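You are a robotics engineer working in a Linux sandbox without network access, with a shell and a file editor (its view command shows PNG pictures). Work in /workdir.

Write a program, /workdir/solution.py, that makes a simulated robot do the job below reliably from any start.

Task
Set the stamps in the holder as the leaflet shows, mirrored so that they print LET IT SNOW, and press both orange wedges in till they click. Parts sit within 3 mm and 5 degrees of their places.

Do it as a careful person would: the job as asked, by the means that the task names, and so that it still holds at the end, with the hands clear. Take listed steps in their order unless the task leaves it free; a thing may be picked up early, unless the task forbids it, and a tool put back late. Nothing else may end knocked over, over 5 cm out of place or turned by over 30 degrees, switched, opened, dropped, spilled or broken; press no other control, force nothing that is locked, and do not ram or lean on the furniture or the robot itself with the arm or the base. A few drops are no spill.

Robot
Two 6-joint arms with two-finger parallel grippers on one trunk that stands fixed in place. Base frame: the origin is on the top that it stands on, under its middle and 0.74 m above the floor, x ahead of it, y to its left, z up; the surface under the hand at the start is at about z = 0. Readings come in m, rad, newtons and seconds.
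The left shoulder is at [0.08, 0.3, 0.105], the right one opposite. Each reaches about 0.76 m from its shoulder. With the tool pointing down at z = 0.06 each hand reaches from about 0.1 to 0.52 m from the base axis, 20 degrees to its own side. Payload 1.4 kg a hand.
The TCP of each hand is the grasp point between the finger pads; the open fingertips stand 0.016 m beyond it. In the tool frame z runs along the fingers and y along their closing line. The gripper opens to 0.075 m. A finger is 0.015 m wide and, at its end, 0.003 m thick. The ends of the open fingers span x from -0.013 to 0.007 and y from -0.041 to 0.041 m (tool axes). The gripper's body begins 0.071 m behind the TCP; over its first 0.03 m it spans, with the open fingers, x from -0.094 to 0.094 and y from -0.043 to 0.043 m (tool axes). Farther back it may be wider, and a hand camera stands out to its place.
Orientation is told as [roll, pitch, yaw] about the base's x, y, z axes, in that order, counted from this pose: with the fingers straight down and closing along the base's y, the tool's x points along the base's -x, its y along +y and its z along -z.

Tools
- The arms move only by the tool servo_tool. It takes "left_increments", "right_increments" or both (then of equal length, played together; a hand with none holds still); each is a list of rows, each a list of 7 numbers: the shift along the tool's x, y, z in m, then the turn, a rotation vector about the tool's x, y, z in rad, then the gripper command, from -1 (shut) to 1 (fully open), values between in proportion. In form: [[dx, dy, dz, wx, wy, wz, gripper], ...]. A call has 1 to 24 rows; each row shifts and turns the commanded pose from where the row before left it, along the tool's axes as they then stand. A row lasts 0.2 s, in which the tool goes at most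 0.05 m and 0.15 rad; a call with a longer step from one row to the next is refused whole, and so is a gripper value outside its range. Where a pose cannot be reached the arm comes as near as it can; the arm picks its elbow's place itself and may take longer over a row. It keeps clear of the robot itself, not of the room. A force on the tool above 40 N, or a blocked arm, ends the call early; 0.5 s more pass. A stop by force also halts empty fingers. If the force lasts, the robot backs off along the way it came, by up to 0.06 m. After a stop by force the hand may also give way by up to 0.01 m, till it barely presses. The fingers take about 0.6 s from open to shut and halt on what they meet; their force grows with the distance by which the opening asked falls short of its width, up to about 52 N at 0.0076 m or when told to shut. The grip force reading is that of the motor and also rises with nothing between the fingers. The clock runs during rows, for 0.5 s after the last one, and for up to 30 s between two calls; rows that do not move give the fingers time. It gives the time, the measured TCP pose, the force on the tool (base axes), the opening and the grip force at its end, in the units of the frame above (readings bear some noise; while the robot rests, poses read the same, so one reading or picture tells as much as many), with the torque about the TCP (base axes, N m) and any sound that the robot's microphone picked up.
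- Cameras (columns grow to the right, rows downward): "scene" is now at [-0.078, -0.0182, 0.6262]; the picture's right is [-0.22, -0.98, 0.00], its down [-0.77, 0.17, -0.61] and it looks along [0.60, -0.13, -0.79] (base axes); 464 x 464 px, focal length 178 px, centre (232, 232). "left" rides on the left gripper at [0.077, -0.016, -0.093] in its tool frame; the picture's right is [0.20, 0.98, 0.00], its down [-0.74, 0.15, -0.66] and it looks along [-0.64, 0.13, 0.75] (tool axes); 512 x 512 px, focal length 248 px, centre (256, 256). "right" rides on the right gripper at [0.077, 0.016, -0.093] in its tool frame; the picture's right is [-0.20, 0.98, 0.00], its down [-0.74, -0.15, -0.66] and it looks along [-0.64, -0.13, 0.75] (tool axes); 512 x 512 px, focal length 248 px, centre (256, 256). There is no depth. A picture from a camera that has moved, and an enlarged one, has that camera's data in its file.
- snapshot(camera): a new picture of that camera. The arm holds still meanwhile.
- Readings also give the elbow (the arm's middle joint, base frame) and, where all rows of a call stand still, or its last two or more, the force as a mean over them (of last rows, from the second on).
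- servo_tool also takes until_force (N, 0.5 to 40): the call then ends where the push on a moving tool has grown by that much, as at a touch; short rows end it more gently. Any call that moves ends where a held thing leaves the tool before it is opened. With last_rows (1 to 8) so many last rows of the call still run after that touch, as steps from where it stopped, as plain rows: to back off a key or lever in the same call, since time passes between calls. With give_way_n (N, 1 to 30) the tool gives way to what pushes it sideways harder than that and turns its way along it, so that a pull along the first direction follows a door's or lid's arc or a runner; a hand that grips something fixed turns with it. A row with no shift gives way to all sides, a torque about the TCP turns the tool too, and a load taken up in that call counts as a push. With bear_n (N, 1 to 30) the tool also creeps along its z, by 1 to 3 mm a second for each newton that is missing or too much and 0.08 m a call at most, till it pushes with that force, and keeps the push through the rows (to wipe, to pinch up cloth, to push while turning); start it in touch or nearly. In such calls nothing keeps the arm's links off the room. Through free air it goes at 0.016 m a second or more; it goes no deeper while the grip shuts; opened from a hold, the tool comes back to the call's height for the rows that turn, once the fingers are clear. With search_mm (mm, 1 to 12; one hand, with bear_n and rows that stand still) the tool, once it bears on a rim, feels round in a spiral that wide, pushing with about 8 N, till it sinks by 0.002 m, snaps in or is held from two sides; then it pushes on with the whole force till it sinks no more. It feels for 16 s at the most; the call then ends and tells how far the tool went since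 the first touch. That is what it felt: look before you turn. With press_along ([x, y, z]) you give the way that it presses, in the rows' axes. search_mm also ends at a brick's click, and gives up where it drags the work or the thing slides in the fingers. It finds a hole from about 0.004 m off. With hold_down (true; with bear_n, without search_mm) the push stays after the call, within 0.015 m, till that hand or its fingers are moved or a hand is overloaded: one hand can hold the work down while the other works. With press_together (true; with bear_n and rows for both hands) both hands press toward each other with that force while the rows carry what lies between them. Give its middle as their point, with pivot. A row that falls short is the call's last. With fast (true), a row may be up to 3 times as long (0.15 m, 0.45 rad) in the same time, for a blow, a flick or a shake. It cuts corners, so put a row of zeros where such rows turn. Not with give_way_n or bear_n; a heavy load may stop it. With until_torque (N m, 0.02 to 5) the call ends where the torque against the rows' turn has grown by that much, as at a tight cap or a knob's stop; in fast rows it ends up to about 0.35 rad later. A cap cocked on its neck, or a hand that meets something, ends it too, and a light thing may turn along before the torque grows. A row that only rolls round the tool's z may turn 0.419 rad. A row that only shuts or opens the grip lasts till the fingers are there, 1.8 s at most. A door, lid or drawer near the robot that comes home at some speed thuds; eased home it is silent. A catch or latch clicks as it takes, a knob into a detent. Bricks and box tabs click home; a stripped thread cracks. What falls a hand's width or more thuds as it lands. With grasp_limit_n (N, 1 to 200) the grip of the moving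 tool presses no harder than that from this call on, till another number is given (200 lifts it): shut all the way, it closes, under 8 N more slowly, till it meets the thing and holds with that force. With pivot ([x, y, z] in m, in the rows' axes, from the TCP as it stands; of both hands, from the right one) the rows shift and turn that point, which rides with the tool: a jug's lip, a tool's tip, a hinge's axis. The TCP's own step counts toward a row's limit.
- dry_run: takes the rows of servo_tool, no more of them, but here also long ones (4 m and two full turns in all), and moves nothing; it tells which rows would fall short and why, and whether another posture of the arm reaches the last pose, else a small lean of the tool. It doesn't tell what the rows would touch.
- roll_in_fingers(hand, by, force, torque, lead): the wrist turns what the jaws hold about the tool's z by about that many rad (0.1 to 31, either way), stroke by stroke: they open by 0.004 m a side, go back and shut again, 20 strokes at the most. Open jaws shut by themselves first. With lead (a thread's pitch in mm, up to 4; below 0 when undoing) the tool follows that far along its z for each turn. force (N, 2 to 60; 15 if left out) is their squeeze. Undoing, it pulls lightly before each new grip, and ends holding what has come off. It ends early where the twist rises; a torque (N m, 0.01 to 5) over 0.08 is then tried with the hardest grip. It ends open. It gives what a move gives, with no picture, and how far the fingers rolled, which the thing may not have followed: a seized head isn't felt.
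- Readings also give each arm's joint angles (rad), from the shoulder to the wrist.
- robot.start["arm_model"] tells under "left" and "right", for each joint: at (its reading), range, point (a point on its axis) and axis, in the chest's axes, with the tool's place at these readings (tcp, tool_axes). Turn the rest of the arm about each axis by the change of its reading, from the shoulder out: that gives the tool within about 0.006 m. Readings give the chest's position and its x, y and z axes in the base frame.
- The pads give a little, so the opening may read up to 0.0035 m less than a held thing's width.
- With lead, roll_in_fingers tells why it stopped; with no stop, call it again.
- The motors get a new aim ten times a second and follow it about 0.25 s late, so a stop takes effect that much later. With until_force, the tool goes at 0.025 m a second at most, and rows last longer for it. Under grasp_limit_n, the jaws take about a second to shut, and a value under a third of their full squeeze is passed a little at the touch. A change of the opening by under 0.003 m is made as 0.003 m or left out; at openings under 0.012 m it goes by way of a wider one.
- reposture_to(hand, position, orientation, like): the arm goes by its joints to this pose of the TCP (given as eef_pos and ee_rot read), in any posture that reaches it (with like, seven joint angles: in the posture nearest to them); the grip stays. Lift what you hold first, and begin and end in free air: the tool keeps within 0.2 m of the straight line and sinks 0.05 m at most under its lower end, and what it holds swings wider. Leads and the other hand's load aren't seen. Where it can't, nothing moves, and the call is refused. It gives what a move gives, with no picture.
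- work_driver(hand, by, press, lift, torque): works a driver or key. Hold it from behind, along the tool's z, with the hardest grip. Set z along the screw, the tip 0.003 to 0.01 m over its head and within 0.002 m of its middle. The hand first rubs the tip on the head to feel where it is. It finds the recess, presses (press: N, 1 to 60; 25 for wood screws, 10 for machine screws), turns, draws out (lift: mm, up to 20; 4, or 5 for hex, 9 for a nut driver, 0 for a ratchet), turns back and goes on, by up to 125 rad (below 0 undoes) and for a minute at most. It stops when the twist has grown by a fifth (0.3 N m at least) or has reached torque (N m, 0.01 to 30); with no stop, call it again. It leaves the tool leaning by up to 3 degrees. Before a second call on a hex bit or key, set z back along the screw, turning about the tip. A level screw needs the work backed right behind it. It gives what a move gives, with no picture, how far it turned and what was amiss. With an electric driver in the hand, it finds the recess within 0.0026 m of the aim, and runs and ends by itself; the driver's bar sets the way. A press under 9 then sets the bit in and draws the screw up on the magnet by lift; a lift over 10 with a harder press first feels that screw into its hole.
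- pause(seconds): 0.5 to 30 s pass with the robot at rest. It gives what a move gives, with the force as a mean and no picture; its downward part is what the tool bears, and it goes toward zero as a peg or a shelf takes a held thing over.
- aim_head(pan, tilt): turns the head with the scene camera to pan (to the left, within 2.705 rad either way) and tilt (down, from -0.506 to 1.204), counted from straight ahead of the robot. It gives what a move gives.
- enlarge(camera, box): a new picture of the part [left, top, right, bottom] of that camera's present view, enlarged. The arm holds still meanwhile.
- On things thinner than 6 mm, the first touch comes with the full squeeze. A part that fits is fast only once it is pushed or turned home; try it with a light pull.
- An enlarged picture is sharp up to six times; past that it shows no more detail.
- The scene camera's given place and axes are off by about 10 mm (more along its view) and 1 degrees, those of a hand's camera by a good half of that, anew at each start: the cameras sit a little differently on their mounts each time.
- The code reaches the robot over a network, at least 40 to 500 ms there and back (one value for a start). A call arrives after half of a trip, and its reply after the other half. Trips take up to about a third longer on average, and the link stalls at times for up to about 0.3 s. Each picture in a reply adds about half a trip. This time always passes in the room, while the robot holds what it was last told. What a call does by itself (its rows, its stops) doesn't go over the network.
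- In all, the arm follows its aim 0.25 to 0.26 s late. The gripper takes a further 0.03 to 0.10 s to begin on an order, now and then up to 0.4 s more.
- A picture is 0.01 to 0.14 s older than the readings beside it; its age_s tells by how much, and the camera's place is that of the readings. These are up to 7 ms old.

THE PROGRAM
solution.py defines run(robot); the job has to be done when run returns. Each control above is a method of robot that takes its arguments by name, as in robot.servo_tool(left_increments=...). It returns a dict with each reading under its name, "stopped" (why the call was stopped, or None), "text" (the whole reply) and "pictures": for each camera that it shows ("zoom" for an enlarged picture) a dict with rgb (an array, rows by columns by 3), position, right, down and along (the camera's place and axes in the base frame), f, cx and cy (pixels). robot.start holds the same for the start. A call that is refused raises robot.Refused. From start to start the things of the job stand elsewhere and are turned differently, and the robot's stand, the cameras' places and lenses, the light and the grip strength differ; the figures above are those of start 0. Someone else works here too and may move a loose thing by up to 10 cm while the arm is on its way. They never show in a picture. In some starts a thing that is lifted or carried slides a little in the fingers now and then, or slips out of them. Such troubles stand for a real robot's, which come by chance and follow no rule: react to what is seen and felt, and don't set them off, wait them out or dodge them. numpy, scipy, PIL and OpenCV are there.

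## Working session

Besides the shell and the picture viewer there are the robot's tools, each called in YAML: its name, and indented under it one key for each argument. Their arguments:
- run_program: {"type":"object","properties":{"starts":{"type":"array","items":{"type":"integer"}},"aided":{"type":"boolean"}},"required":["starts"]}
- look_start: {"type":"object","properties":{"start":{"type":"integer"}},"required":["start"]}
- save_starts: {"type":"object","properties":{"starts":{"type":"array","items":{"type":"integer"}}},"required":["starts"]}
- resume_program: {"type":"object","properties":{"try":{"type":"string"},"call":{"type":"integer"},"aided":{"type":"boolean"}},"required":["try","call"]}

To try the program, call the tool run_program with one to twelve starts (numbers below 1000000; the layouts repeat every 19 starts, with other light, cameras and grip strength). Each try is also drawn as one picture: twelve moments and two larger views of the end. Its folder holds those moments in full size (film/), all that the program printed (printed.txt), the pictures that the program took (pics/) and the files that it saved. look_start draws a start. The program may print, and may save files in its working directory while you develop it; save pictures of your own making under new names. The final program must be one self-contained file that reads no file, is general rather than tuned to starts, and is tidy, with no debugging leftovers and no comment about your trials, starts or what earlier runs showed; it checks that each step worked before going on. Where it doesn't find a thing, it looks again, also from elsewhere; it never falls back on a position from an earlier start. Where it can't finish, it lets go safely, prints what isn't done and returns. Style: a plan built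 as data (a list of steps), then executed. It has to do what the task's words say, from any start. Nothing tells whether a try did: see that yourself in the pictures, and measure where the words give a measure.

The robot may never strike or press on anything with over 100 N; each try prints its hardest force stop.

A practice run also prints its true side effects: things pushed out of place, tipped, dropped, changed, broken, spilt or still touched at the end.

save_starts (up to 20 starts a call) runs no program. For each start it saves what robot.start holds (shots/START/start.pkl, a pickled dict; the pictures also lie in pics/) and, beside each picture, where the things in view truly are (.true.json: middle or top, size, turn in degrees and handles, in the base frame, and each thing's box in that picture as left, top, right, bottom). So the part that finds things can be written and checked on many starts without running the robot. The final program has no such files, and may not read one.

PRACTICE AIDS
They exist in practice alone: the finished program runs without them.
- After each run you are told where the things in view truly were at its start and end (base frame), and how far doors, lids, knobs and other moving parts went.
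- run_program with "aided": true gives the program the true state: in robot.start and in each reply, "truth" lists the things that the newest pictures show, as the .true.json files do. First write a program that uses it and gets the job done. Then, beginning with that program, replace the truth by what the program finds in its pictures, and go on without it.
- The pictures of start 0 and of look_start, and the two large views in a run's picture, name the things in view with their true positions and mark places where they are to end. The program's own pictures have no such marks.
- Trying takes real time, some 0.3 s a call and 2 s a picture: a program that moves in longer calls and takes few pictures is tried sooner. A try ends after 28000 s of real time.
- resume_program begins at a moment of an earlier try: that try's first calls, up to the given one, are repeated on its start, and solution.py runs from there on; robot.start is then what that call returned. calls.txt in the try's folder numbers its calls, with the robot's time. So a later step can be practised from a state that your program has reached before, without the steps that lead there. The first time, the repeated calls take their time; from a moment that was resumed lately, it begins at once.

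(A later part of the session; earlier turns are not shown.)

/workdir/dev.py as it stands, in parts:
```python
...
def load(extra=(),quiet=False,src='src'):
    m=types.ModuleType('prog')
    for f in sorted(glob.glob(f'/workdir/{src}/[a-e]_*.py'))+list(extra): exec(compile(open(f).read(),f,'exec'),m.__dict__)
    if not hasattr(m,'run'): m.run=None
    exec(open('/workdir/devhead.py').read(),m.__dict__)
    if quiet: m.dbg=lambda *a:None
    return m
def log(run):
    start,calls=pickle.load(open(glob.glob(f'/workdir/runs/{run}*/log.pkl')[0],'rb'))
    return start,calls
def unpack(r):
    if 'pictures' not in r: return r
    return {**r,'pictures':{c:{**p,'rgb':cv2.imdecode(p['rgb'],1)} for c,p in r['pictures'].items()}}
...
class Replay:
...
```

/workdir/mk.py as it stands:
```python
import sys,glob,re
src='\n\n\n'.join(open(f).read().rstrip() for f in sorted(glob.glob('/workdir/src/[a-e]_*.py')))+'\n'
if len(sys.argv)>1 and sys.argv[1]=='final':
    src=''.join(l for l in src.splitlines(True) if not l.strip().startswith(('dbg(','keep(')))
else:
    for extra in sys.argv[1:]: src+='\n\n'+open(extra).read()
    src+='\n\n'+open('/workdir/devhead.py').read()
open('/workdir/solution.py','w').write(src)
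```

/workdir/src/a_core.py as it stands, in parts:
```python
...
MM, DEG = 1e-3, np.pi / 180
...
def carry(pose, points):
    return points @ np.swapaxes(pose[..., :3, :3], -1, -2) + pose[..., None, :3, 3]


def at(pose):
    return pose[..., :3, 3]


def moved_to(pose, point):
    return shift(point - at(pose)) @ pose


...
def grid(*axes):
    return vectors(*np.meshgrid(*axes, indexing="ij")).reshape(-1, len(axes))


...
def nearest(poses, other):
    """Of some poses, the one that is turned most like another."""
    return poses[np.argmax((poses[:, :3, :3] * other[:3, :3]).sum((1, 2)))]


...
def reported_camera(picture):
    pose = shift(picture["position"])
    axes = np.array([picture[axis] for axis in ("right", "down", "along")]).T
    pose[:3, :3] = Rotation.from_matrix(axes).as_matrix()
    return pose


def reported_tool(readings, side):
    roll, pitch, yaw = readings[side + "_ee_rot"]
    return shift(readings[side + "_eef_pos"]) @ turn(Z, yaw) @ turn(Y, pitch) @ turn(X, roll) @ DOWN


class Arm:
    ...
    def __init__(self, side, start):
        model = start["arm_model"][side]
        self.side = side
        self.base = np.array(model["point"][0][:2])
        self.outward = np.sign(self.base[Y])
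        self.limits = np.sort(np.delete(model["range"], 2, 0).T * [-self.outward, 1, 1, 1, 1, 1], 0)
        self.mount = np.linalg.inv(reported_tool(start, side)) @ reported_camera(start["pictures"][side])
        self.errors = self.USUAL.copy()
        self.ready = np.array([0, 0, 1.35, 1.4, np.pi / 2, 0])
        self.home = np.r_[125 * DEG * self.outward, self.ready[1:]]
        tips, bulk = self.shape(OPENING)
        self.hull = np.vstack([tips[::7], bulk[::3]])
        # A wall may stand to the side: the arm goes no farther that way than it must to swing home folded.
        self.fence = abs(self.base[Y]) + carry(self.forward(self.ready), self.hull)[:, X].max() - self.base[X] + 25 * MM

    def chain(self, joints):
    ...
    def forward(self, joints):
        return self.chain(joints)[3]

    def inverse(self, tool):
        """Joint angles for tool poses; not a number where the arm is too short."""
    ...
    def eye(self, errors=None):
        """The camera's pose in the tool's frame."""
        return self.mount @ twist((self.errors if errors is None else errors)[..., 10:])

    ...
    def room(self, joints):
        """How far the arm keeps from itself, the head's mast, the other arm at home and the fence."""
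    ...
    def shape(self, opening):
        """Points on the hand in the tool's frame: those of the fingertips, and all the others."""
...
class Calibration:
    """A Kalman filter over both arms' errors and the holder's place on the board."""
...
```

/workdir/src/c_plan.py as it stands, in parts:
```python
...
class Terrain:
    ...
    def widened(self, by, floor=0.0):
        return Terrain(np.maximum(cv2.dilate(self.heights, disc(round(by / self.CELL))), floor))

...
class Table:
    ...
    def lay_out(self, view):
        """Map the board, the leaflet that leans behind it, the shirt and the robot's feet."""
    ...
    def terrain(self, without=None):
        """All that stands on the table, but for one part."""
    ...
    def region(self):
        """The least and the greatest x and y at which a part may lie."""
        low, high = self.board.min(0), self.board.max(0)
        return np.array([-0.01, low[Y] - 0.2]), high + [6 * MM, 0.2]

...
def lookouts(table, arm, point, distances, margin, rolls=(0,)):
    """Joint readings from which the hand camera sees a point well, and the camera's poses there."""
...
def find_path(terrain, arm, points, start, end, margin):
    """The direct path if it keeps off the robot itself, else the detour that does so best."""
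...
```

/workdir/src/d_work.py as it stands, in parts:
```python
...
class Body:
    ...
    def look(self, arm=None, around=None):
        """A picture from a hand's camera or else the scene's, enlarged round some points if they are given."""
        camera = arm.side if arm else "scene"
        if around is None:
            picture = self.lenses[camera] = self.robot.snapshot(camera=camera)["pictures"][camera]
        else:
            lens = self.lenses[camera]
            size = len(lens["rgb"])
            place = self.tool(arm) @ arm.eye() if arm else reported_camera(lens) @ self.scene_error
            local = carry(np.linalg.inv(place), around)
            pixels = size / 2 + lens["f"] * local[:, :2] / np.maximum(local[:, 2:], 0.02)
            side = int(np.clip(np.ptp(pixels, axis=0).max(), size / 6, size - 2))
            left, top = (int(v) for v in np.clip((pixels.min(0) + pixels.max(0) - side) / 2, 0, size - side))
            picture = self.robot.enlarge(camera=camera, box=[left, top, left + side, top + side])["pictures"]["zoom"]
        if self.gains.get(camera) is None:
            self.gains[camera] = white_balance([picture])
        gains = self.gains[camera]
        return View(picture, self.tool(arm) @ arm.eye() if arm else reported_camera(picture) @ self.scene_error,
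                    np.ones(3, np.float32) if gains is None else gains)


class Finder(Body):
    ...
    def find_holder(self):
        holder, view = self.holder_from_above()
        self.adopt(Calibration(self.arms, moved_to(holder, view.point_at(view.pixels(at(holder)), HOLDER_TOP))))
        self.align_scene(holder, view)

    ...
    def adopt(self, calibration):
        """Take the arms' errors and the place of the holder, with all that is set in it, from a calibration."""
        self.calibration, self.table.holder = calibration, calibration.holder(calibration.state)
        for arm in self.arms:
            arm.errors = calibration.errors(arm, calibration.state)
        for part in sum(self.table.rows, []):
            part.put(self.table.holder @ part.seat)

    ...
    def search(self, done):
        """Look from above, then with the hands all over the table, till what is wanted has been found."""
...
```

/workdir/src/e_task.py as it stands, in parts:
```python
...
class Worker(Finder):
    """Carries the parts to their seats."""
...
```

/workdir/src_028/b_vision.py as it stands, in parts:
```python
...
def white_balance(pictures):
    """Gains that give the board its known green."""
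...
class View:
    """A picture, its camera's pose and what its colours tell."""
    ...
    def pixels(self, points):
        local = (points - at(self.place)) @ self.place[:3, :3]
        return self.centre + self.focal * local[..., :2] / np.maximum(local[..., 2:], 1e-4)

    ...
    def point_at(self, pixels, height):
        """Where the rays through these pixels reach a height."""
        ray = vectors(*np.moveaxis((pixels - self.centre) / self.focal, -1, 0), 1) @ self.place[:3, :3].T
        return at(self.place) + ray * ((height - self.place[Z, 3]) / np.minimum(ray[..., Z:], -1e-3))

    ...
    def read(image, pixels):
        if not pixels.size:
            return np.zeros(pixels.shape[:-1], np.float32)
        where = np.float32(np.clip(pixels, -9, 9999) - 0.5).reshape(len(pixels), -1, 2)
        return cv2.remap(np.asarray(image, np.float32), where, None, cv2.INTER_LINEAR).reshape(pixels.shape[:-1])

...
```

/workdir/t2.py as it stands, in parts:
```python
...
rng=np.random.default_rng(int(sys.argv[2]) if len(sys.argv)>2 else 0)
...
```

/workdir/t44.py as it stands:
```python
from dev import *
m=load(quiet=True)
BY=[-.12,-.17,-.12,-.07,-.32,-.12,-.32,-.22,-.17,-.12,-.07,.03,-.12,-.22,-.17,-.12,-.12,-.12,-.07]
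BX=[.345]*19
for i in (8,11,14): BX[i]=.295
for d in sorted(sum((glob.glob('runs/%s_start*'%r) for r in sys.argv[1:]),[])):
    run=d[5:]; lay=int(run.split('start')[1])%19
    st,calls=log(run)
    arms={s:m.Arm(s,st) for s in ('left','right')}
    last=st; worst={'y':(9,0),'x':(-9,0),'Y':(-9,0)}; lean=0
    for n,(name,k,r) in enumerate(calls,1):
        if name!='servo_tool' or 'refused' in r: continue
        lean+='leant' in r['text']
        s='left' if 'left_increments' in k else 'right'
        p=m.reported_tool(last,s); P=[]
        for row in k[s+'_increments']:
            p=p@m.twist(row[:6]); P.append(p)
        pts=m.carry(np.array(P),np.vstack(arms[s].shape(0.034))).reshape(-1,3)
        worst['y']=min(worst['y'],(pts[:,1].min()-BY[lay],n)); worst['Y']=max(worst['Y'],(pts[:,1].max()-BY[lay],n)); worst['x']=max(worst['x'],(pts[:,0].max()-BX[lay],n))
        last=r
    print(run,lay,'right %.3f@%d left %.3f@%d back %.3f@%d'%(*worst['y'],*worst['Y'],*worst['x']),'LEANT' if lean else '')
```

View /workdir/pics/calls.png

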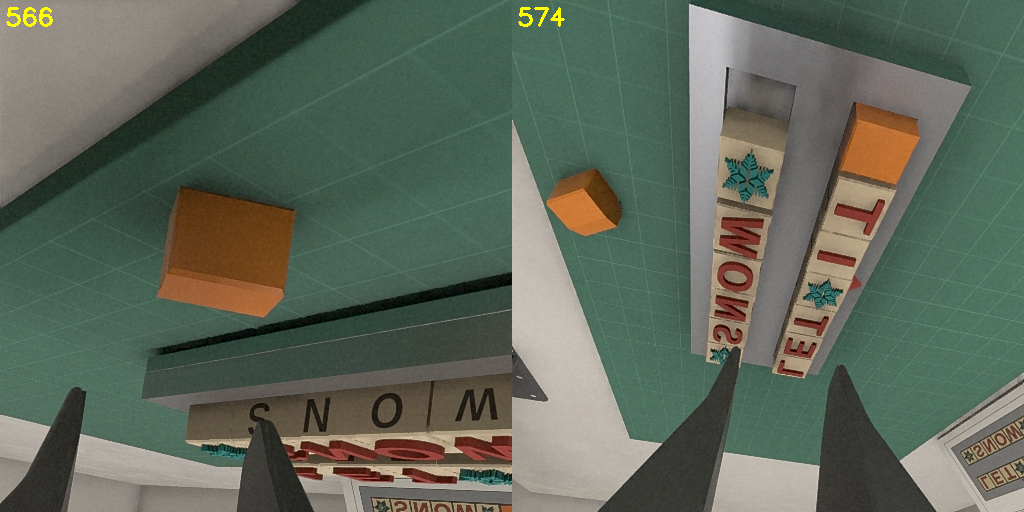

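```bash
cd /workdir && python3 - <<'EOF'
def sub(f, a, b, n=1):
    p='src/'+f; s=open(p).read()
    assert s.count(a)==n, (f,a,s.count(a))
    open(p,'w').write(s.replace(a,b))
sub('a_core.py','''        # A wall may stand to the side: the arm goes no farther that way than it must to swing home folded.
        self.fence = abs(self.base[Y]) + carry(self.forward(self.ready), self.hull)[:, X].max() - self.base[X] + 25 * MM
''','''        # A wall may stand to the side: away from the board, the arm goes no farther than it must to swing home.
        folded = carry(self.forward(self.ready), self.hull)[:, X].max() - self.base[X]
        self.fence = abs(self.base[Y]) + folded + 25 * MM
''')
EOF
cat > t45.py <<'EOF'
from dev import *
import time
m=load(quiet=True)
for run in sys.argv[1:]:
    R=Replay(run,m); w=m.Worker(R)
    class Lenient(Replay):
        pass
    st,calls=log(run)
    # map the table from the logged scene pictures
    pics=[(n,unpack(r)['pictures']) for n,(name,k,r) in enumerate(calls[:6],1) if name in('snapshot','enlarge')]
    g=m.white_balance([pics[0][1]['scene']])
    v=m.View(pics[1][1]['zoom'],m.reported_camera(pics[1][1]['zoom']),g)
    h=v.find_holder(0.6); h=m.nearest(h@m.HALF_TURNS,np.eye(4))
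    w.adopt(m.Calibration(w.arms,m.moved_to(h,v.point_at(v.pixels(m.at(h)),m.HOLDER_TOP))))
    w.table.lay_out(m.View(pics[0][1]['scene'],m.reported_camera(pics[0][1]['scene']),g))
    for arm in w.arms:
        Q=[arm.inverse(m.reported_tool(r,arm.side)) for name,k,r in calls if name=='servo_tool' and arm.side+'_increments' in k and len(k[arm.side+'_increments'])>9 and len(k[arm.side+'_increments'])<24]
        Q=[arm.inverse(m.reported_tool(st,arm.side))]+[q for q in Q if abs(q[0])<1.9 and arm.room(q)>0.005]
        low,high=w.table.region(); rng=np.random.default_rng(0); none=0
        spots=m.grid(np.arange(0.1,high[0],0.18),np.arange(low[1]+0.1,high[1],0.18),[0.02])
        for s in spots:
            j,c=m.lookouts(w.table,arm,s,[0.28,0.36],0.018)
            if len(j): Q+=list(j[rng.choice(len(j),2)])
            else: none+=1
        pts=np.vstack(arm.shape(0.034)); ext=[];room=[];t=time.time()
        for margin,pairs in ((0.03,[(q,arm.home) for q in Q]),(0.012,[(arm.home,q) for q in Q]),(0.012,[(Q[i],Q[j]) for i,j in rng.choice(len(Q),(60,2)) if i!=j])):
            sky=w.table.terrain().widened(margin+0.002,m.SKYLINE)
            for a,b in pairs:
                p=m.find_path(sky,arm,pts,a,b,margin)
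                ext.append((m.carry(arm.forward(p),pts)[...,1]*arm.outward).max()); room.append(arm.room(p).min()-min(arm.room(a),arm.room(b),0.018))
        print(run,arm.side,'fence %.3f'%arm.fence,'paths',len(ext),'furthest',np.sort(ext)[-3:].round(3).tolist(),'room lost',np.sort(room)[:4].round(3).tolist(),'spots unseen',none,'of',len(spots),'%.2fs/path'%((time.time()-t)/len(ext)))
EOF
python3 t45.py 029_start315 027_start182 029_start314 029_start403; cat t2.py | head -30
```

```text
029_start315 right fence 0.691 paths 212 furthest [0.675, 0.675, 0.675] room lost [0.0, 0.0, 0.0, 0.0] spots unseen 5 of 18 0.06s/path
029_start315 left fence 0.744 paths 188 furthest [0.73, 0.731, 0.731] room lost [-0.011, -0.007, -0.007, -0.007] spots unseen 5 of 18 0.03s/path
027_start182 right fence 0.691 paths 172 furthest [0.678, 0.682, 0.682] room lost [0.0, 0.0, 0.0, 0.0] spots unseen 5 of 18 0.05s/path
027_start182 left fence 0.724 paths 164 furthest [0.71, 0.713, 0.713] room lost [-0.017, -0.017, -0.01, -0.01] spots unseen 4 of 18 0.05s/path
029_start314 right fence 0.753 paths 184 furthest [0.718, 0.728, 0.728] room lost [0.002, 0.003, 0.003, 0.003] spots unseen 4 of 18 0.03s/path
029_start314 left fence 0.691 paths 144 furthest [0.679, 0.685, 0.685] room lost [0.0, 0.0, 0.0, 0.0] spots unseen 6 of 18 0.05s/path
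029_start403 right fence 1.034 paths 236 furthest [0.807, 0.822, 0.822] room lost [0.002, 0.005, 0.007, 0.007] spots unseen 3 of 18 0.02s/path
029_start403 left fence 0.691 paths 112 furthest [0.677, 0.677, 0.677] room lost [0.001, 0.001, 0.002, 0.002] spots unseen 10 of 18 0.05s/path
from dev import *
import time,json
m=load();globals().update({k:v for k,v in m.__dict__.items() if k[0]!='_'})
m.dbg=lambda *a:None
def truth(s):
    th={}
    for f in glob.glob(f'shots/{s}/pics/*.true.json'):
        for t in json.load(open(f))['things']: th[(t['name'],tuple(t['centre']))]=t
    return list(th.values())
rng=np.random.default_rng(int(sys.argv[2]) if len(sys.argv)>2 else 0)
ims=[]
for s in eval(sys.argv[1]):
    st=pickle.load(open(f'shots/{s}/start.pkl','rb'));arms=[Arm(h,st) for h in('right','left')]
    p=st['pictures']['scene'];v=View(p,reported_camera(p),white_balance([p]));tb=Table(arms)
    H=v.find_holder(.6);th=truth(s)
    hy=[t for t in th if 'shirt' in t['name']][0]['centre']
    tb.holder=shift(hy[0]+.022,hy[1]-.499,HOLDER_TOP)
    print(s,'holder',None if H is None else step_between(tb.holder,H)*1e3)
    tb.lay_out(v)
    c=at(tb.holder)[:2]+[.04,0];found=tb.board.copy()
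    for t in th:
        if 'size' in t and max(t['size'])<.03:
            w='wedge' in t['name'];R=turn(Z,(t['yaw']+90)*DEG)
            if t['tilt']==90: R=R@FACES[1 if w else rng.integers(1,5)]
            elif t['tilt']: R=turn(Y,-t['tilt']*DEG)@R
            P=Part(WEDGE_SOLID if w else STAMP_SOLID,shift(np.array(t['centre'])-[0,0,.001*(t['tilt']<90)])@R)
            P.name=WEDGE if w else '*' if 'snow' in t['name'] else t['name'][7].upper();tb.parts.append(P)
    ims.append(cv2.cvtColor(np.uint8(np.clip(tb.terrain().heights[560:160:-1,900:100:-1],0,.15)**.5*650),cv2.COLOR_GRAY2RGB)[::2,::2])
    out=[];t0=time.time()
    for r,row in enumerate(ROWS):
```

```bash
cd /workdir && python3 mk.py
```

```text
(no output)
```

run_program:
  starts: [334,353,372,391,326,333,341,327,337,331]

```text
start 334: the program ran to its end; ended at 1231 s after 607 calls; force stops 0; side effects: none; picture: runs/030_start334/film.png
truly, at the start (base frame, m): letter l stamp middle [0.375, 0.269, 0.021], turned -97.0 degrees; letter e stamp middle [0.11, -0.043, 0.017], turned -76.0 degrees; letter t stamp middle [0.322, -0.278, 0.021], turned 62.0 degrees; snowflake peg stamp middle [0.195, 0.344, 0.021], turned 9.0 degrees; letter i stamp middle [0.022, -0.151, 0.013], turned -1.0 degrees; letter t stamp middle [0.438, 0.16, 0.021], turned 127.0 degrees; snowflake peg stamp middle [0.241, 0.291, 0.021], turned -45.0 degrees; letter s stamp middle [0.319, 0.251, 0.021], turned 178.0 degrees; letter n stamp middle [0.398, -0.192, 0.021], turned -178.0 degrees; letter o stamp middle [0.178, -0.1, 0.021], turned 7.0 degrees; letter w stamp middle [0.429, -0.092, 0.021], turned -167.0 degrees; snowflake peg stamp middle [0.144, -0.309, 0.021], turned 62.0 degrees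; locking wedge middle [0.435, 0.046, 0.017], turned 12.0 degrees; locking wedge middle [0.349, 0.022, 0.017], turned -147.0 degrees; snowflake t-shirt middle [0.233, 0.529, 0.032], its own corners (two of the hem, then the upper outer ends) [[0.154, 0.525, 0.001], [0.226, 0.533, 0.001], [0.282, 0.431, 0.001], [0.178, 0.606, 0.001]], the middle of its top edge [0.317, 0.506, 0.005], 20% lying open; greeting leaflet middle [0.577, 0.044, 0.133], turned -92.0 degrees
truly, at the end (base frame, m): letter l stamp middle [0.278, -0.04, 0.03], turned -90.0 degrees; letter e stamp middle [0.278, -0.016, 0.03], turned -90.0 degrees; letter t stamp middle [0.278, 0.081, 0.03], turned -90.0 degrees; snowflake peg stamp middle [0.232, -0.04, 0.03], turned -90.0 degrees; letter i stamp middle [0.278, 0.056, 0.03], turned -90.0 degrees; letter t stamp middle [0.278, 0.008, 0.03], turned -90.0 degrees; snowflake peg stamp middle [0.278, 0.032, 0.03], turned 90.0 degrees; letter s stamp middle [0.232, -0.016, 0.03], turned -90.0 degrees; letter n stamp middle [0.232, 0.008, 0.03], turned -90.0 degrees; letter o stamp middle [0.232, 0.033, 0.03], turned 91.0 degrees; letter w stamp middle [0.232, 0.057, 0.03], turned -89.0 degrees; snowflake peg stamp middle [0.232, 0.081, 0.03], turned -89.0 degrees; locking wedge middle [0.232, 0.103, 0.029], turned -89.0 degrees; locking wedge middle [0.278, 0.103, 0.029], turned 89.0 degrees; snowflake t-shirt middle [0.233, 0.529, 0.032], its own corners (two of the hem, then the upper outer ends) [[0.154, 0.525, 0.001], [0.226, 0.533, 0.001], [0.282, 0.431, 0.001], [0.178, 0.606, 0.001]], the middle of its top edge [0.317, 0.506, 0.005], 20% lying open
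Trying again: the part needs another grip.
Trying again: the part needs another grip.
Trying again: the part needs another grip.
Done: both rows are set and both wedges have clicked.

start 353: the program ran to its end; ended at 1178 s after 615 calls; force stops 0; side effects: none; picture: runs/030_start353/film.png
truly, at the start (base frame, m): letter l stamp middle [0.375, 0.269, 0.021], turned -97.0 degrees; letter e stamp middle [0.11, -0.043, 0.017], turned -76.0 degrees; letter t stamp middle [0.322, -0.278, 0.021], turned 62.0 degrees; snowflake peg stamp middle [0.195, 0.344, 0.021], turned 9.0 degrees; letter i stamp middle [0.022, -0.151, 0.013], turned -1.0 degrees; letter t stamp middle [0.438, 0.16, 0.021], turned 127.0 degrees; snowflake peg stamp middle [0.241, 0.291, 0.021], turned -45.0 degrees; letter s stamp middle [0.319, 0.251, 0.021], turned 178.0 degrees; letter n stamp middle [0.398, -0.192, 0.021], turned -178.0 degrees; letter o stamp middle [0.178, -0.1, 0.021], turned 7.0 degrees; letter w stamp middle [0.429, -0.092, 0.021], turned -167.0 degrees; snowflake peg stamp middle [0.144, -0.309, 0.021], turned 62.0 degrees; locking wedge middle [0.435, 0.046, 0.017], turned 12.0 degrees; locking wedge middle [0.349, 0.022, 0.017], turned -147.0 degrees; snowflake t-shirt middle [0.233, 0.529, 0.032], its own corners (two of the hem, then the upper outer ends) [[0.154, 0.525, 0.001], [0.226, 0.533, 0.001], [0.282, 0.431, 0.001], [0.178, 0.606, 0.001]], the middle of its top edge [0.317, 0.506, 0.005], 20% lying open; greeting leaflet middle [0.577, 0.044, 0.133], turned -92.0 degrees
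truly, at the end (base frame, m): letter l stamp middle [0.278, -0.04, 0.03], turned -90.0 degrees; letter e stamp middle [0.278, -0.016, 0.03], turned -90.0 degrees; letter t stamp middle [0.278, 0.08, 0.03], turned -90.0 degrees; snowflake peg stamp middle [0.232, -0.04, 0.03], turned 90.0 degrees; letter i stamp middle [0.278, 0.056, 0.03], turned -90.0 degrees; letter t stamp middle [0.278, 0.008, 0.03], turned -90.0 degrees; snowflake peg stamp middle [0.278, 0.032, 0.03], turned -90.0 degrees; letter s stamp middle [0.232, -0.016, 0.03], turned -90.0 degrees; letter n stamp middle [0.232, 0.008, 0.03], turned -90.0 degrees; letter o stamp middle [0.232, 0.032, 0.03], turned 90.0 degrees; letter w stamp middle [0.232, 0.056, 0.03], turned -89.0 degrees; snowflake peg stamp middle [0.232, 0.08, 0.03], turned 91.0 degrees; locking wedge middle [0.232, 0.102, 0.029], turned -90.0 degrees; locking wedge middle [0.278, 0.102, 0.029], turned 90.0 degrees; snowflake t-shirt middle [0.233, 0.529, 0.032], its own corners (two of the hem, then the upper outer ends) [[0.154, 0.525, 0.001], [0.226, 0.533, 0.001], [0.282, 0.431, 0.001], [0.178, 0.606, 0.001]], the middle of its top edge [0.317, 0.506, 0.005], 20% lying open
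Trying again: the part needs another grip.
Done: both rows are set and both wedges have clicked.

start 372: the program ran to its end; ended at 1198 s after 588 calls; force stops 0; side effects: none; picture: runs/030_start372/film.png
truly, at the start (base frame, m): letter l stamp middle [0.375, 0.269, 0.021], turned -97.0 degrees; letter e stamp middle [0.11, -0.043, 0.017], turned -76.0 degrees; letter t stamp middle [0.322, -0.278, 0.021], turned 62.0 degrees; snowflake peg stamp middle [0.195, 0.344, 0.021], turned 9.0 degrees; letter i stamp middle [0.022, -0.151, 0.013], turned -1.0 degrees; letter t stamp middle [0.438, 0.16, 0.021], turned 127.0 degrees; snowflake peg stamp middle [0.241, 0.291, 0.021], turned -45.0 degrees; letter s stamp middle [0.319, 0.251, 0.021], turned 178.0 degrees; letter n stamp middle [0.398, -0.192, 0.021], turned -178.0 degrees; letter o stamp middle [0.178, -0.1, 0.021], turned 7.0 degrees; letter w stamp middle [0.429, -0.092, 0.021], turned -167.0 degrees; snowflake peg stamp middle [0.144, -0.309, 0.021], turned 62.0 degrees; locking wedge middle [0.435, 0.046, 0.017], turned 12.0 degrees; locking wedge middle [0.349, 0.022, 0.017], turned -147.0 degrees; snowflake t-shirt middle [0.233, 0.529, 0.032], its own corners (two of the hem, then the upper outer ends) [[0.154, 0.525, 0.001], [0.226, 0.533, 0.001], [0.282, 0.431, 0.001], [0.178, 0.606, 0.001]], the middle of its top edge [0.317, 0.506, 0.005], 20% lying open; greeting leaflet middle [0.577, 0.044, 0.133], turned -92.0 degrees
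truly, at the end (base frame, m): letter l stamp middle [0.278, -0.04, 0.03], turned -90.0 degrees; letter e stamp middle [0.278, -0.016, 0.03], turned -90.0 degrees; letter t stamp middle [0.278, 0.08, 0.03], turned -90.0 degrees; snowflake peg stamp middle [0.232, -0.04, 0.03], turned 90.0 degrees; letter i stamp middle [0.278, 0.056, 0.03], turned -90.0 degrees; letter t stamp middle [0.278, 0.008, 0.03], turned -90.0 degrees; snowflake peg stamp middle [0.278, 0.032, 0.03], turned 90.0 degrees; letter s stamp middle [0.232, -0.016, 0.03], turned -90.0 degrees; letter n stamp middle [0.232, 0.008, 0.03], turned -90.0 degrees; letter o stamp middle [0.232, 0.032, 0.03], turned 90.0 degrees; letter w stamp middle [0.232, 0.056, 0.03], turned -90.0 degrees; snowflake peg stamp middle [0.232, 0.081, 0.03], turned 89.0 degrees; locking wedge middle [0.232, 0.103, 0.029], turned 89.0 degrees; locking wedge middle [0.278, 0.103, 0.029], turned -90.0 degrees; snowflake t-shirt middle [0.233, 0.529, 0.032], its own corners (two of the hem, then the upper outer ends) [[0.154, 0.525, 0.001], [0.226, 0.533, 0.001], [0.282, 0.431, 0.001], [0.178, 0.606, 0.001]], the middle of its top edge [0.317, 0.506, 0.005], 20% lying open
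Trying again: the part needs another grip.
Trying again: the part needs another grip.
Trying again: a pose was out of reach.
Done: both rows are set and both wedges have clicked.

start 391: the program ran to its end; ended at 1300 s after 649 calls; force stops 0; side effects: none; picture: runs/030_start391/film.png
truly, at the start (base frame, m): letter l stamp middle [0.375, 0.269, 0.021], turned -97.0 degrees; letter e stamp middle [0.11, -0.043, 0.017], turned -76.0 degrees; letter t stamp middle [0.322, -0.278, 0.021], turned 62.0 degrees; snowflake peg stamp middle [0.195, 0.344, 0.021], turned 9.0 degrees; letter i stamp middle [0.022, -0.151, 0.013], turned -1.0 degrees; letter t stamp middle [0.438, 0.16, 0.021], turned 127.0 degrees; snowflake peg stamp middle [0.241, 0.291, 0.021], turned -45.0 degrees; letter s stamp middle [0.319, 0.251, 0.021], turned 178.0 degrees; letter n stamp middle [0.398, -0.192, 0.021], turned -178.0 degrees; letter o stamp middle [0.178, -0.1, 0.021], turned 7.0 degrees; letter w stamp middle [0.429, -0.092, 0.021], turned -167.0 degrees; snowflake peg stamp middle [0.144, -0.309, 0.021], turned 62.0 degrees; locking wedge middle [0.435, 0.046, 0.017], turned 12.0 degrees; locking wedge middle [0.349, 0.022, 0.017], turned -147.0 degrees; snowflake t-shirt middle [0.233, 0.529, 0.032], its own corners (two of the hem, then the upper outer ends) [[0.154, 0.525, 0.001], [0.226, 0.533, 0.001], [0.282, 0.431, 0.001], [0.178, 0.606, 0.001]], the middle of its top edge [0.317, 0.506, 0.005], 20% lying open; greeting leaflet middle [0.577, 0.044, 0.133], turned -92.0 degrees
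truly, at the end (base frame, m): letter l stamp middle [0.278, -0.04, 0.03], turned -90.0 degrees; letter e stamp middle [0.278, -0.016, 0.03], turned -90.0 degrees; letter t stamp middle [0.278, 0.08, 0.03], turned -90.0 degrees; snowflake peg stamp middle [0.232, -0.04, 0.03], turned 90.0 degrees; letter i stamp middle [0.278, 0.056, 0.03], turned -90.0 degrees; letter t stamp middle [0.279, 0.008, 0.03], turned -90.0 degrees; snowflake peg stamp middle [0.278, 0.032, 0.03], turned 90.0 degrees; letter s stamp middle [0.232, -0.016, 0.03], turned -90.0 degrees; letter n stamp middle [0.232, 0.008, 0.03], turned -90.0 degrees; letter o stamp middle [0.232, 0.032, 0.03], turned 90.0 degrees; letter w stamp middle [0.233, 0.056, 0.03], turned -90.0 degrees; snowflake peg stamp middle [0.232, 0.08, 0.03], turned -90.0 degrees; locking wedge middle [0.232, 0.102, 0.029], turned -90.0 degrees; locking wedge middle [0.278, 0.102, 0.029], turned 90.0 degrees; snowflake t-shirt middle [0.233, 0.529, 0.032], its own corners (two of the hem, then the upper outer ends) [[0.154, 0.525, 0.001], [0.226, 0.533, 0.001], [0.282, 0.431, 0.001], [0.178, 0.606, 0.001]], the middle of its top edge [0.317, 0.506, 0.005], 20% lying open
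Trying again: the grip missed.
Trying again: the part is not where it was.
Trying again: the part needs another grip.
Trying again: the part needs another grip.
Trying again: the part needs another grip.
Trying again: the part is not where it was.
Done: both rows are set and both wedges have clicked.

start 326: the program ran to its end; ended at 1007 s after 551 calls; force stops 0; side effects: none; picture: runs/030_start326/film.png
truly, at the start (base frame, m): letter l stamp middle [0.328, 0.082, 0.021], turned -90.0 degrees; letter e stamp middle [0.248, -0.325, 0.021], turned 17.0 degrees; letter t stamp middle [0.358, -0.401, 0.021], turned 106.0 degrees; snowflake peg stamp middle [0.193, 0.151, 0.021], turned 77.0 degrees; letter i stamp middle [0.216, -0.226, 0.021], turned 144.0 degrees; letter t stamp middle [0.415, 0.04, 0.021], turned 68.0 degrees; snowflake peg stamp middle [0.207, 0.228, 0.021], turned 137.0 degrees; letter s stamp middle [0.439, 0.154, 0.021], turned -99.0 degrees; letter n stamp middle [0.433, -0.361, 0.021], turned 177.0 degrees; letter o stamp middle [0.279, 0.098, 0.021], turned 136.0 degrees; letter w stamp middle [0.424, -0.26, 0.021], turned 68.0 degrees; snowflake peg stamp middle [0.201, -0.157, 0.021], turned 140.0 degrees; locking wedge middle [0.48, -0.121, 0.017], turned -104.0 degrees; locking wedge middle [0.486, 0.03, 0.017], turned -126.0 degrees; snowflake t-shirt middle [0.283, 0.429, 0.032], its own corners (two of the hem, then the upper outer ends) [[0.204, 0.425, 0.001], [0.276, 0.433, 0.001], [0.332, 0.331, 0.001], [0.228, 0.506, 0.001]], the middle of its top edge [0.367, 0.406, 0.005], 20% lying open; green project board middle [0.345, -0.07, 0.004], turned -90.0 degrees
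truly, at the end (base frame, m): letter l stamp middle [0.328, -0.14, 0.03], turned -90.0 degrees; letter e stamp middle [0.328, -0.116, 0.03], turned -90.0 degrees; letter t stamp middle [0.328, -0.02, 0.03], turned -89.0 degrees; snowflake peg stamp middle [0.282, -0.14, 0.03], turned 90.0 degrees; letter i stamp middle [0.328, -0.044, 0.03], turned 91.0 degrees; letter t stamp middle [0.328, -0.092, 0.03], turned -90.0 degrees; snowflake peg stamp middle [0.282, -0.02, 0.03], turned -90.0 degrees; letter s stamp middle [0.282, -0.116, 0.03], turned -90.0 degrees; letter n stamp middle [0.282, -0.092, 0.03], turned -90.0 degrees; letter o stamp middle [0.282, -0.068, 0.03], turned -90.0 degrees; letter w stamp middle [0.282, -0.044, 0.03], turned -90.0 degrees; snowflake peg stamp middle [0.328, -0.068, 0.03], turned 90.0 degrees; locking wedge middle [0.328, 0.003, 0.029], turned -90.0 degrees; locking wedge middle [0.282, 0.003, 0.029], turned 90.0 degrees; snowflake t-shirt middle [0.283, 0.429, 0.032], its own corners (two of the hem, then the upper outer ends) [[0.204, 0.425, 0.001], [0.276, 0.433, 0.001], [0.332, 0.331, 0.001], [0.228, 0.506, 0.001]], the middle of its top edge [0.367, 0.406, 0.005], 20% lying open
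Trying again: the part needs another grip.
Done: both rows are set and both wedges have clicked.

start 333: the program ran to its end; ended at 941 s after 558 calls; force stops 0; side effects: none; picture: runs/030_start333/film.png
truly, at the start (base frame, m): letter l stamp middle [0.305, 0.133, 0.021], turned 26.0 degrees; letter e stamp middle [0.151, -0.222, 0.013], turned -85.0 degrees; letter t stamp middle [0.362, -0.406, 0.021], turned -96.0 degrees; snowflake peg stamp middle [0.298, 0.247, 0.021], turned -125.0 degrees; letter i stamp middle [0.159, -0.164, 0.017], turned 47.0 degrees; letter t stamp middle [0.443, 0.069, 0.021], turned 126.0 degrees; snowflake peg stamp middle [0.249, 0.17, 0.021], turned -6.0 degrees; letter s stamp middle [0.419, 0.184, 0.021], turned 161.0 degrees; letter n stamp middle [0.306, -0.323, 0.021], turned 117.0 degrees; letter o stamp middle [0.143, 0.11, 0.013], turned -159.0 degrees; letter w stamp middle [0.428, -0.25, 0.021], turned -13.0 degrees; snowflake peg stamp middle [0.248, -0.276, 0.021], turned -64.0 degrees; locking wedge middle [0.411, 0.001, 0.017], turned 40.0 degrees; locking wedge middle [0.363, -0.281, 0.017], turned 104.0 degrees; snowflake t-shirt middle [0.283, 0.429, 0.032], its own corners (two of the hem, then the upper outer ends) [[0.204, 0.425, 0.001], [0.276, 0.433, 0.001], [0.332, 0.331, 0.001], [0.228, 0.506, 0.001]], the middle of its top edge [0.367, 0.406, 0.005], 20% lying open; green project board middle [0.345, -0.07, 0.004], turned -90.0 degrees
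truly, at the end (base frame, m): letter l stamp middle [0.328, -0.14, 0.03], turned -90.0 degrees; letter e stamp middle [0.328, -0.116, 0.03], turned -90.0 degrees; letter t stamp middle [0.328, -0.02, 0.03], turned -90.0 degrees; snowflake peg stamp middle [0.282, -0.02, 0.03], turned 90.0 degrees; letter i stamp middle [0.328, -0.044, 0.03], turned 90.0 degrees; letter t stamp middle [0.328, -0.092, 0.03], turned -90.0 degrees; snowflake peg stamp middle [0.282, -0.14, 0.03], turned -90.0 degrees; letter s stamp middle [0.282, -0.116, 0.03], turned -90.0 degrees; letter n stamp middle [0.282, -0.092, 0.03], turned -90.0 degrees; letter o stamp middle [0.282, -0.068, 0.03], turned -90.0 degrees; letter w stamp middle [0.282, -0.044, 0.03], turned -90.0 degrees; snowflake peg stamp middle [0.328, -0.068, 0.03], turned -90.0 degrees; locking wedge middle [0.328, 0.003, 0.029], turned 91.0 degrees; locking wedge middle [0.282, 0.003, 0.029], turned -89.0 degrees
Done: both rows are set and both wedges have clicked.

start 341: the program ran to its end; ended at 1060 s after 621 calls; force stops 0; side effects: none; picture: runs/030_start341/film.png
truly, at the start (base frame, m): letter l stamp middle [0.328, 0.082, 0.021], turned -90.0 degrees; letter e stamp middle [0.231, -0.208, 0.021], turned 114.0 degrees; letter t stamp middle [0.36, -0.343, 0.021], turned -15.0 degrees; snowflake peg stamp middle [0.146, 0.12, 0.012], turned -7.0 degrees; letter i stamp middle [0.182, -0.31, 0.021], turned -151.0 degrees; letter t stamp middle [0.405, 0.087, 0.021], turned 134.0 degrees; snowflake peg stamp middle [0.235, 0.163, 0.021], turned 73.0 degrees; letter s stamp middle [0.38, 0.172, 0.021], turned 9.0 degrees; letter n stamp middle [0.3, -0.216, 0.021], turned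 111.0 degrees; letter o stamp middle [0.234, 0.234, 0.021], turned -67.0 degrees; letter w stamp middle [0.49, -0.164, 0.021], turned -64.0 degrees; snowflake peg stamp middle [0.214, -0.163, 0.021], turned -135.0 degrees; locking wedge middle [0.35, -0.287, 0.017], turned 83.0 degrees; locking wedge middle [0.414, -0.146, 0.017], turned -91.0 degrees; snowflake t-shirt middle [0.283, 0.429, 0.032], its own corners (two of the hem, then the upper outer ends) [[0.204, 0.425, 0.001], [0.276, 0.433, 0.001], [0.332, 0.331, 0.001], [0.228, 0.506, 0.001]], the middle of its top edge [0.367, 0.406, 0.005], 20% lying open; green project board middle [0.345, -0.07, 0.004], turned -90.0 degrees
truly, at the end (base frame, m): letter l stamp middle [0.328, -0.14, 0.03], turned -90.0 degrees; letter e stamp middle [0.328, -0.116, 0.03], turned -90.0 degrees; letter t stamp middle [0.328, -0.02, 0.03], turned -90.0 degrees; snowflake peg stamp middle [0.281, -0.019, 0.03], turned -90.0 degrees; letter i stamp middle [0.328, -0.044, 0.03], turned -90.0 degrees; letter t stamp middle [0.328, -0.092, 0.03], turned -90.0 degrees; snowflake peg stamp middle [0.282, -0.14, 0.03], turned 90.0 degrees; letter s stamp middle [0.282, -0.116, 0.03], turned -90.0 degrees; letter n stamp middle [0.282, -0.092, 0.03], turned 90.0 degrees; letter o stamp middle [0.282, -0.068, 0.03], turned -90.0 degrees; letter w stamp middle [0.282, -0.044, 0.03], turned -90.0 degrees; snowflake peg stamp middle [0.328, -0.068, 0.03], turned -90.0 degrees; locking wedge middle [0.282, 0.002, 0.029], turned 91.0 degrees; locking wedge middle [0.328, 0.002, 0.029], turned -91.0 degrees; snowflake t-shirt middle [0.283, 0.429, 0.032], its own corners (two of the hem, then the upper outer ends) [[0.204, 0.425, 0.001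], [0.276, 0.433, 0.001], [0.332, 0.331, 0.001], [0.228, 0.506, 0.001]], the middle of its top edge [0.367, 0.406, 0.005], 20% lying open
Trying again: the part is not where it was.
Trying again: the part slipped out.
Trying again: the part slipped out.
Done: both rows are set and both wedges have clicked.

start 327: the program ran to its end; ended at 1110 s after 553 calls; force stops 0; side effects: none; picture: runs/030_start327/film.png
truly, at the start (base frame, m): letter l stamp middle [0.328, -0.168, 0.021], turned -90.0 degrees; letter e stamp middle [0.225, -0.543, 0.021], turned -36.0 degrees; letter t stamp middle [0.403, -0.637, 0.021], turned 98.0 degrees; snowflake peg stamp middle [0.212, -0.044, 0.021], turned -137.0 degrees; letter i stamp middle [0.07, -0.424, 0.013], turned -3.0 degrees; letter t stamp middle [0.449, -0.107, 0.021], turned 143.0 degrees; snowflake peg stamp middle [0.279, -0.007, 0.021], turned -85.0 degrees; letter s stamp middle [0.391, 0.046, 0.012], turned -107.0 degrees; letter n stamp middle [0.453, -0.562, 0.021], turned -70.0 degrees; letter o stamp middle [0.156, -0.142, 0.012], turned -121.0 degrees; letter w stamp middle [0.36, -0.489, 0.021], turned 114.0 degrees; snowflake peg stamp middle [0.14, -0.429, 0.013], turned 62.0 degrees; locking wedge middle [0.367, -0.111, 0.017], turned -89.0 degrees; locking wedge middle [0.476, -0.385, 0.017], turned -104.0 degrees; snowflake t-shirt middle [0.283, 0.179, 0.032], its own corners (two of the hem, then the upper outer ends) [[0.204, 0.175, 0.001], [0.276, 0.183, 0.001], [0.332, 0.081, 0.001], [0.228, 0.256, 0.001]], the middle of its top edge [0.367, 0.156, 0.005], 20% lying open; stamp holder middle [0.305, -0.32, 0.018], turned -90.0 degrees
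truly, at the end (base frame, m): letter l stamp middle [0.328, -0.39, 0.03], turned -90.0 degrees; letter e stamp middle [0.328, -0.366, 0.03], turned -90.0 degrees; letter t stamp middle [0.328, -0.27, 0.03], turned -90.0 degrees; snowflake peg stamp middle [0.282, -0.39, 0.03], turned -90.0 degrees; letter i stamp middle [0.328, -0.294, 0.03], turned -90.0 degrees; letter t stamp middle [0.328, -0.342, 0.03], turned -90.0 degrees; snowflake peg stamp middle [0.282, -0.27, 0.03], turned 90.0 degrees; letter s stamp middle [0.282, -0.366, 0.03], turned -90.0 degrees; letter n stamp middle [0.282, -0.342, 0.03], turned 90.0 degrees; letter o stamp middle [0.282, -0.318, 0.03], turned -90.0 degrees; letter w stamp middle [0.282, -0.294, 0.03], turned -90.0 degrees; snowflake peg stamp middle [0.328, -0.318, 0.03], turned -90.0 degrees; locking wedge middle [0.282, -0.248, 0.029], turned -91.0 degrees; locking wedge middle [0.328, -0.248, 0.029], turned -89.0 degrees
Done: both rows are set and both wedges have clicked.

start 337: the program ran to its end; ended at 734 s after 449 calls; force stops 0; side effects: none; picture: runs/030_start337/film.png
truly, at the start (base frame, m): letter l stamp middle [0.278, -0.018, 0.021], turned -90.0 degrees; letter t stamp middle [0.382, -0.448, 0.021], turned 178.0 degrees; snowflake peg stamp middle [0.169, 0.103, 0.021], turned 53.0 degrees; letter t stamp middle [0.417, -0.109, 0.021], turned -127.0 degrees; snowflake peg stamp middle [0.08, 0.051, 0.013], turned 53.0 degrees; letter s stamp middle [0.344, 0.098, 0.021], turned -132.0 degrees; letter n stamp middle [0.401, -0.394, 0.021], turned 148.0 degrees; letter o stamp middle [0.16, 0.052, 0.021], turned -33.0 degrees; letter w stamp middle [0.364, -0.29, 0.021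], turned 137.0 degrees; snowflake peg stamp middle [0.234, -0.344, 0.021], turned 152.0 degrees; locking wedge middle [0.346, -0.106, 0.017], turned -101.0 degrees; locking wedge middle [0.318, -0.018, 0.017], turned -10.0 degrees; snowflake t-shirt middle [0.233, 0.329, 0.032], its own corners (two of the hem, then the upper outer ends) [[0.154, 0.325, 0.001], [0.226, 0.333, 0.001], [0.282, 0.231, 0.001], [0.178, 0.406, 0.001]], the middle of its top edge [0.317, 0.306, 0.005], 20% lying open; green project board middle [0.295, -0.17, 0.004], turned -90.0 degrees; greeting leaflet middle [0.57, -0.17, 0.133], turned -90.0 degrees; stamp holder middle [0.255, -0.17, 0.018], turned -90.0 degrees
truly, at the end (base frame, m): letter l stamp middle [0.278, -0.24, 0.03], turned -90.0 degrees; letter e stamp middle [0.278, -0.216, 0.03], turned -90.0 degrees; letter t stamp middle [0.278, -0.12, 0.03], turned -90.0 degrees; snowflake peg stamp middle [0.232, -0.12, 0.03], turned 90.0 degrees; letter i stamp middle [0.278, -0.144, 0.03], turned 90.0 degrees; letter t stamp middle [0.278, -0.192, 0.03], turned -90.0 degrees; snowflake peg stamp middle [0.232, -0.24, 0.03], turned 90.0 degrees; letter s stamp middle [0.232, -0.216, 0.03], turned -90.0 degrees; letter n stamp middle [0.232, -0.192, 0.03], turned -90.0 degrees; letter o stamp middle [0.232, -0.168, 0.03], turned -90.0 degrees; letter w stamp middle [0.232, -0.144, 0.03], turned -90.0 degrees; snowflake peg stamp middle [0.278, -0.168, 0.03], turned -90.0 degrees; locking wedge middle [0.278, -0.097, 0.029], turned -90.0 degrees; locking wedge middle [0.232, -0.097, 0.029], turned -90.0 degrees; snowflake t-shirt middle [0.233, 0.329, 0.032], its own corners (two of the hem, then the upper outer ends) [[0.154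, 0.325, 0.001], [0.226, 0.333, 0.001], [0.282, 0.231, 0.001], [0.178, 0.406, 0.001]], the middle of its top edge [0.317, 0.306, 0.005], 20% lying open
Trying again: the part needs another grip.
Done: both rows are set and both wedges have clicked.

start 331: the program ran to its end; ended at 824 s after 478 calls; force stops 0; side effects: none; picture: runs/030_start331/film.png
truly, at the start (base frame, m): letter l stamp middle [0.278, -0.018, 0.021], turned -90.0 degrees; letter e stamp middle [0.153, -0.35, 0.021], turned 114.0 degrees; letter t stamp middle [0.273, -0.326, 0.021], turned 153.0 degrees; snowflake peg stamp middle [0.214, 0.005, 0.021], turned 179.0 degrees; letter i stamp middle [0.155, -0.417, 0.021], turned -81.0 degrees; letter t stamp middle [0.297, 0.027, 0.021], turned -84.0 degrees; snowflake peg stamp middle [0.208, 0.081, 0.021], turned -163.0 degrees; letter s stamp middle [0.311, 0.122, 0.021], turned 30.0 degrees; letter n stamp middle [0.34, -0.463, 0.021], turned 67.0 degrees; letter o stamp middle [0.143, 0.102, 0.021], turned -147.0 degrees; letter w stamp middle [0.337, -0.294, 0.021], turned 165.0 degrees; snowflake peg stamp middle [0.223, -0.413, 0.021], turned 73.0 degrees; locking wedge middle [0.365, -0.174, 0.017], turned 136.0 degrees; locking wedge middle [0.388, -0.305, 0.017], turned -28.0 degrees; snowflake t-shirt middle [0.233, 0.329, 0.032], its own corners (two of the hem, then the upper outer ends) [[0.154, 0.325, 0.001], [0.226, 0.333, 0.001], [0.282, 0.231, 0.001], [0.178, 0.406, 0.001]], the middle of its top edge [0.317, 0.306, 0.005], 20% lying open; stamp holder middle [0.255, -0.17, 0.018], turned -90.0 degrees
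truly, at the end (base frame, m): letter l stamp middle [0.278, -0.24, 0.03], turned -90.0 degrees; letter e stamp middle [0.278, -0.216, 0.03], turned -90.0 degrees; letter t stamp middle [0.278, -0.192, 0.03], turned -90.0 degrees; snowflake peg stamp middle [0.278, -0.168, 0.03], turned -90.0 degrees; letter i stamp middle [0.278, -0.144, 0.03], turned 90.0 degrees; letter t stamp middle [0.278, -0.12, 0.03], turned -90.0 degrees; snowflake peg stamp middle [0.232, -0.119, 0.03], turned -90.0 degrees; letter s stamp middle [0.232, -0.216, 0.03], turned -90.0 degrees; letter n stamp middle [0.232, -0.192, 0.03], turned 90.0 degrees; letter o stamp middle [0.232, -0.168, 0.03], turned -90.0 degrees; letter w stamp middle [0.232, -0.143, 0.03], turned -90.0 degrees; snowflake peg stamp middle [0.232, -0.24, 0.03], turned 90.0 degrees; locking wedge middle [0.278, -0.097, 0.029], turned -91.0 degrees; locking wedge middle [0.232, -0.097, 0.029], turned -90.0 degrees
Trying again: the part is not where it was.
Done: both rows are set and both wedges have clicked.
```

```bash
cd /workdir && cp -r src src_030 && python3 t44.py 030; n=$(grep -n "grip missed" runs/030_start391/notes.txt | head -1 | cut -d: -f1); sed -n "$((n-13)),$((n+2))p" runs/030_start391/notes.txt | cut -c1-150; echo; grep -B1 "slipped" runs/030_start341/notes.txt | cut -c1-150; grep -h "heard" runs/030_start*/notes.txt | grep -o "heard[^]]*" | sed 's/[0-9.]\+/N/g' | sort | uniq -c
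```

```text
030_start326 3 right -0.641@449 left 0.753@510 back 0.225@483 
030_start327 4 right -0.460@40 left 0.989@34 back 0.228@64 
030_start331 8 right -0.536@40 left 0.839@290 back 0.208@404 
030_start333 10 right -0.645@67 left 0.741@200 back 0.243@66 
030_start334 11 right -0.707@52 left 0.691@167 back 0.272@538 
030_start337 14 right -0.540@41 left 0.841@35 back 0.217@318 
030_start341 18 right -0.652@134 left 0.750@540 back 0.216@55 
030_start353 11 right -0.704@6 left 0.697@176 back 0.263@543 
030_start372 11 right -0.704@51 left 0.691@157 back 0.272@520 
030_start391 11 right -0.708@49 left 0.692@44 back 0.279@44 
[77] PICK L left 0.750 [365.75 288.08  37.45] tilt -25.000 skew 0.000
[78]   play left 11 t 200.200 [367.34 288.98  77.86] F [-3.2, 0.2, -1.9] w 0.034  
[79]  part? stamp 1.183 [364.45 283.12  20.45]
[79]   moved [ 0.5   0.7  -0.29  0.    0.    0.18]
[79]   is L [0.98 0.76 0.65] up [-0. -0.  1.] yaw -96.687
[79]  part? stamp 0.546 [309.59 265.52  20.37]
[79]  part? stamp 0.314 [426.37 179.64  20.  ]
[80]   play left 3 t 203.800 [364.4  288.22  64.03] F [1.5, 0.1, 0.4] w 0.034  
[80]   off [-0.84 -0.64 -0.57  0.15  0.28 -0.1 ]
[81]   play left 8 t 206.100 [364.75 288.22  37.9 ] F [-0.6, 0.7, 0.8] w 0.034  
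[81]   off [-0.75 -0.3  -0.47  0.16  0.27  0.06]
[82]   play left 1 t 207.500 [364.73 288.87  36.94] F [-1.5, 0.1, -0.9] w 0.000  
[83]   play left 1 t 208.600 [364.82 288.66  36.17] F [1.9, -0.2, -0.3] w 0.034  
[83] MISHAP the grip missed
[84]   play left 4 t 210.100 [364.98 288.1   63.36] F [0.2, -0.6, -1.3] w 0.034  
[84]   off [ 0.7   0.22  2.77 -0.11  0.06  0.1 ]

[400]   play left 7 t 664.800 [264.19 147.3   92.54] F [-2.6, 2.3, -1.0] w 0.000 stopped in row 4 (left hand): the held thing left the tool; the comma
[400] MISHAP the part slipped out
--
[424]   play left 9 t 707.600 [270.33 107.32  52.33] F [0.9, 0.2, 1.9] w 0.000 stopped in row 8 (left hand): the held thing left the tool; the command
[424] MISHAP the part slipped out
      1 heard: pop'
     21 heard: snap'
```

```bash
cd /workdir && cat > t46.py <<'EOF'
import sys,glob,re,numpy as np
# closing moves of every grip: how far off sideways the hand was over the part and at the part
A=[]
for f in sorted(sum((glob.glob('runs/%s_start*/notes.txt'%r) for r in sys.argv[1:]),[])):
    L=open(f).read().split('\n')
    for i,l in enumerate(L):
        if ' PICK ' in l:
            offs=[];tilt=float(l.split('tilt')[1].split()[0])
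            for k in L[i+1:i+22]:
                if 'MISHAP' in k or 'PICK' in k: break
                if re.search(r'\]\s+off ',k): offs.append(np.array(k.split('off [')[1].strip(' ]').split(),float))
                if len(offs)==2: A.append((offs[0][1],offs[1][1],offs[1][0],tilt,f.split('/')[1],l.split()[0])); break
y0,y1=np.array([a[0] for a in A]),np.array([a[1] for a in A])
print(len(A),'hover',np.percentile(abs(y0),[50,90,99,100]).round(1),'down',np.percentile(abs(y1),[50,90,99,100]).round(1),'corr %.2f'%np.corrcoef(y0,y1)[0,1])
for a in sorted(A,key=lambda a:-abs(a[1]))[:12]: print(a)
EOF
python3 t46.py 026 027 029 030 | sed 's/np.float64//g'
```

```text
863 hover [0.8 2.2 4.1 6.3] down [0.6 1.6 3.  6.2] corr 0.66
((-6.27), (-6.18), (-13.59), -45.0, '029_start320', '[561]')
((2.52), (3.67), (-0.72), -45.0, '027_start166', '[219]')
((3.04), (3.55), (-1.73), -15.0, '027_start182', '[154]')
((-2.77), (-3.51), (2.05), -5.0, '030_start333', '[276]')
((3.79), (3.43), (1.54), -5.0, '027_start201', '[217]')
((-4.06), (-3.13), (-0.56), -45.0, '026_start156', '[580]')
((-3.13), (-3.06), (0.54), -5.0, '030_start391', '[610]')
((-1.54), (-3.01), (2.6), -0.0, '029_start314', '[490]')
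((3.66), (2.99), (0.41), -0.0, '026_start163', '[137]')
((-5.88), (-2.95), (-0.03), -45.0, '027_start171', '[553]')
((4.16), (2.81), (-0.29), -15.0, '026_start163', '[166]')
((-2.4), (-2.76), (-0.08), -0.0, '030_start391', '[189]')
```

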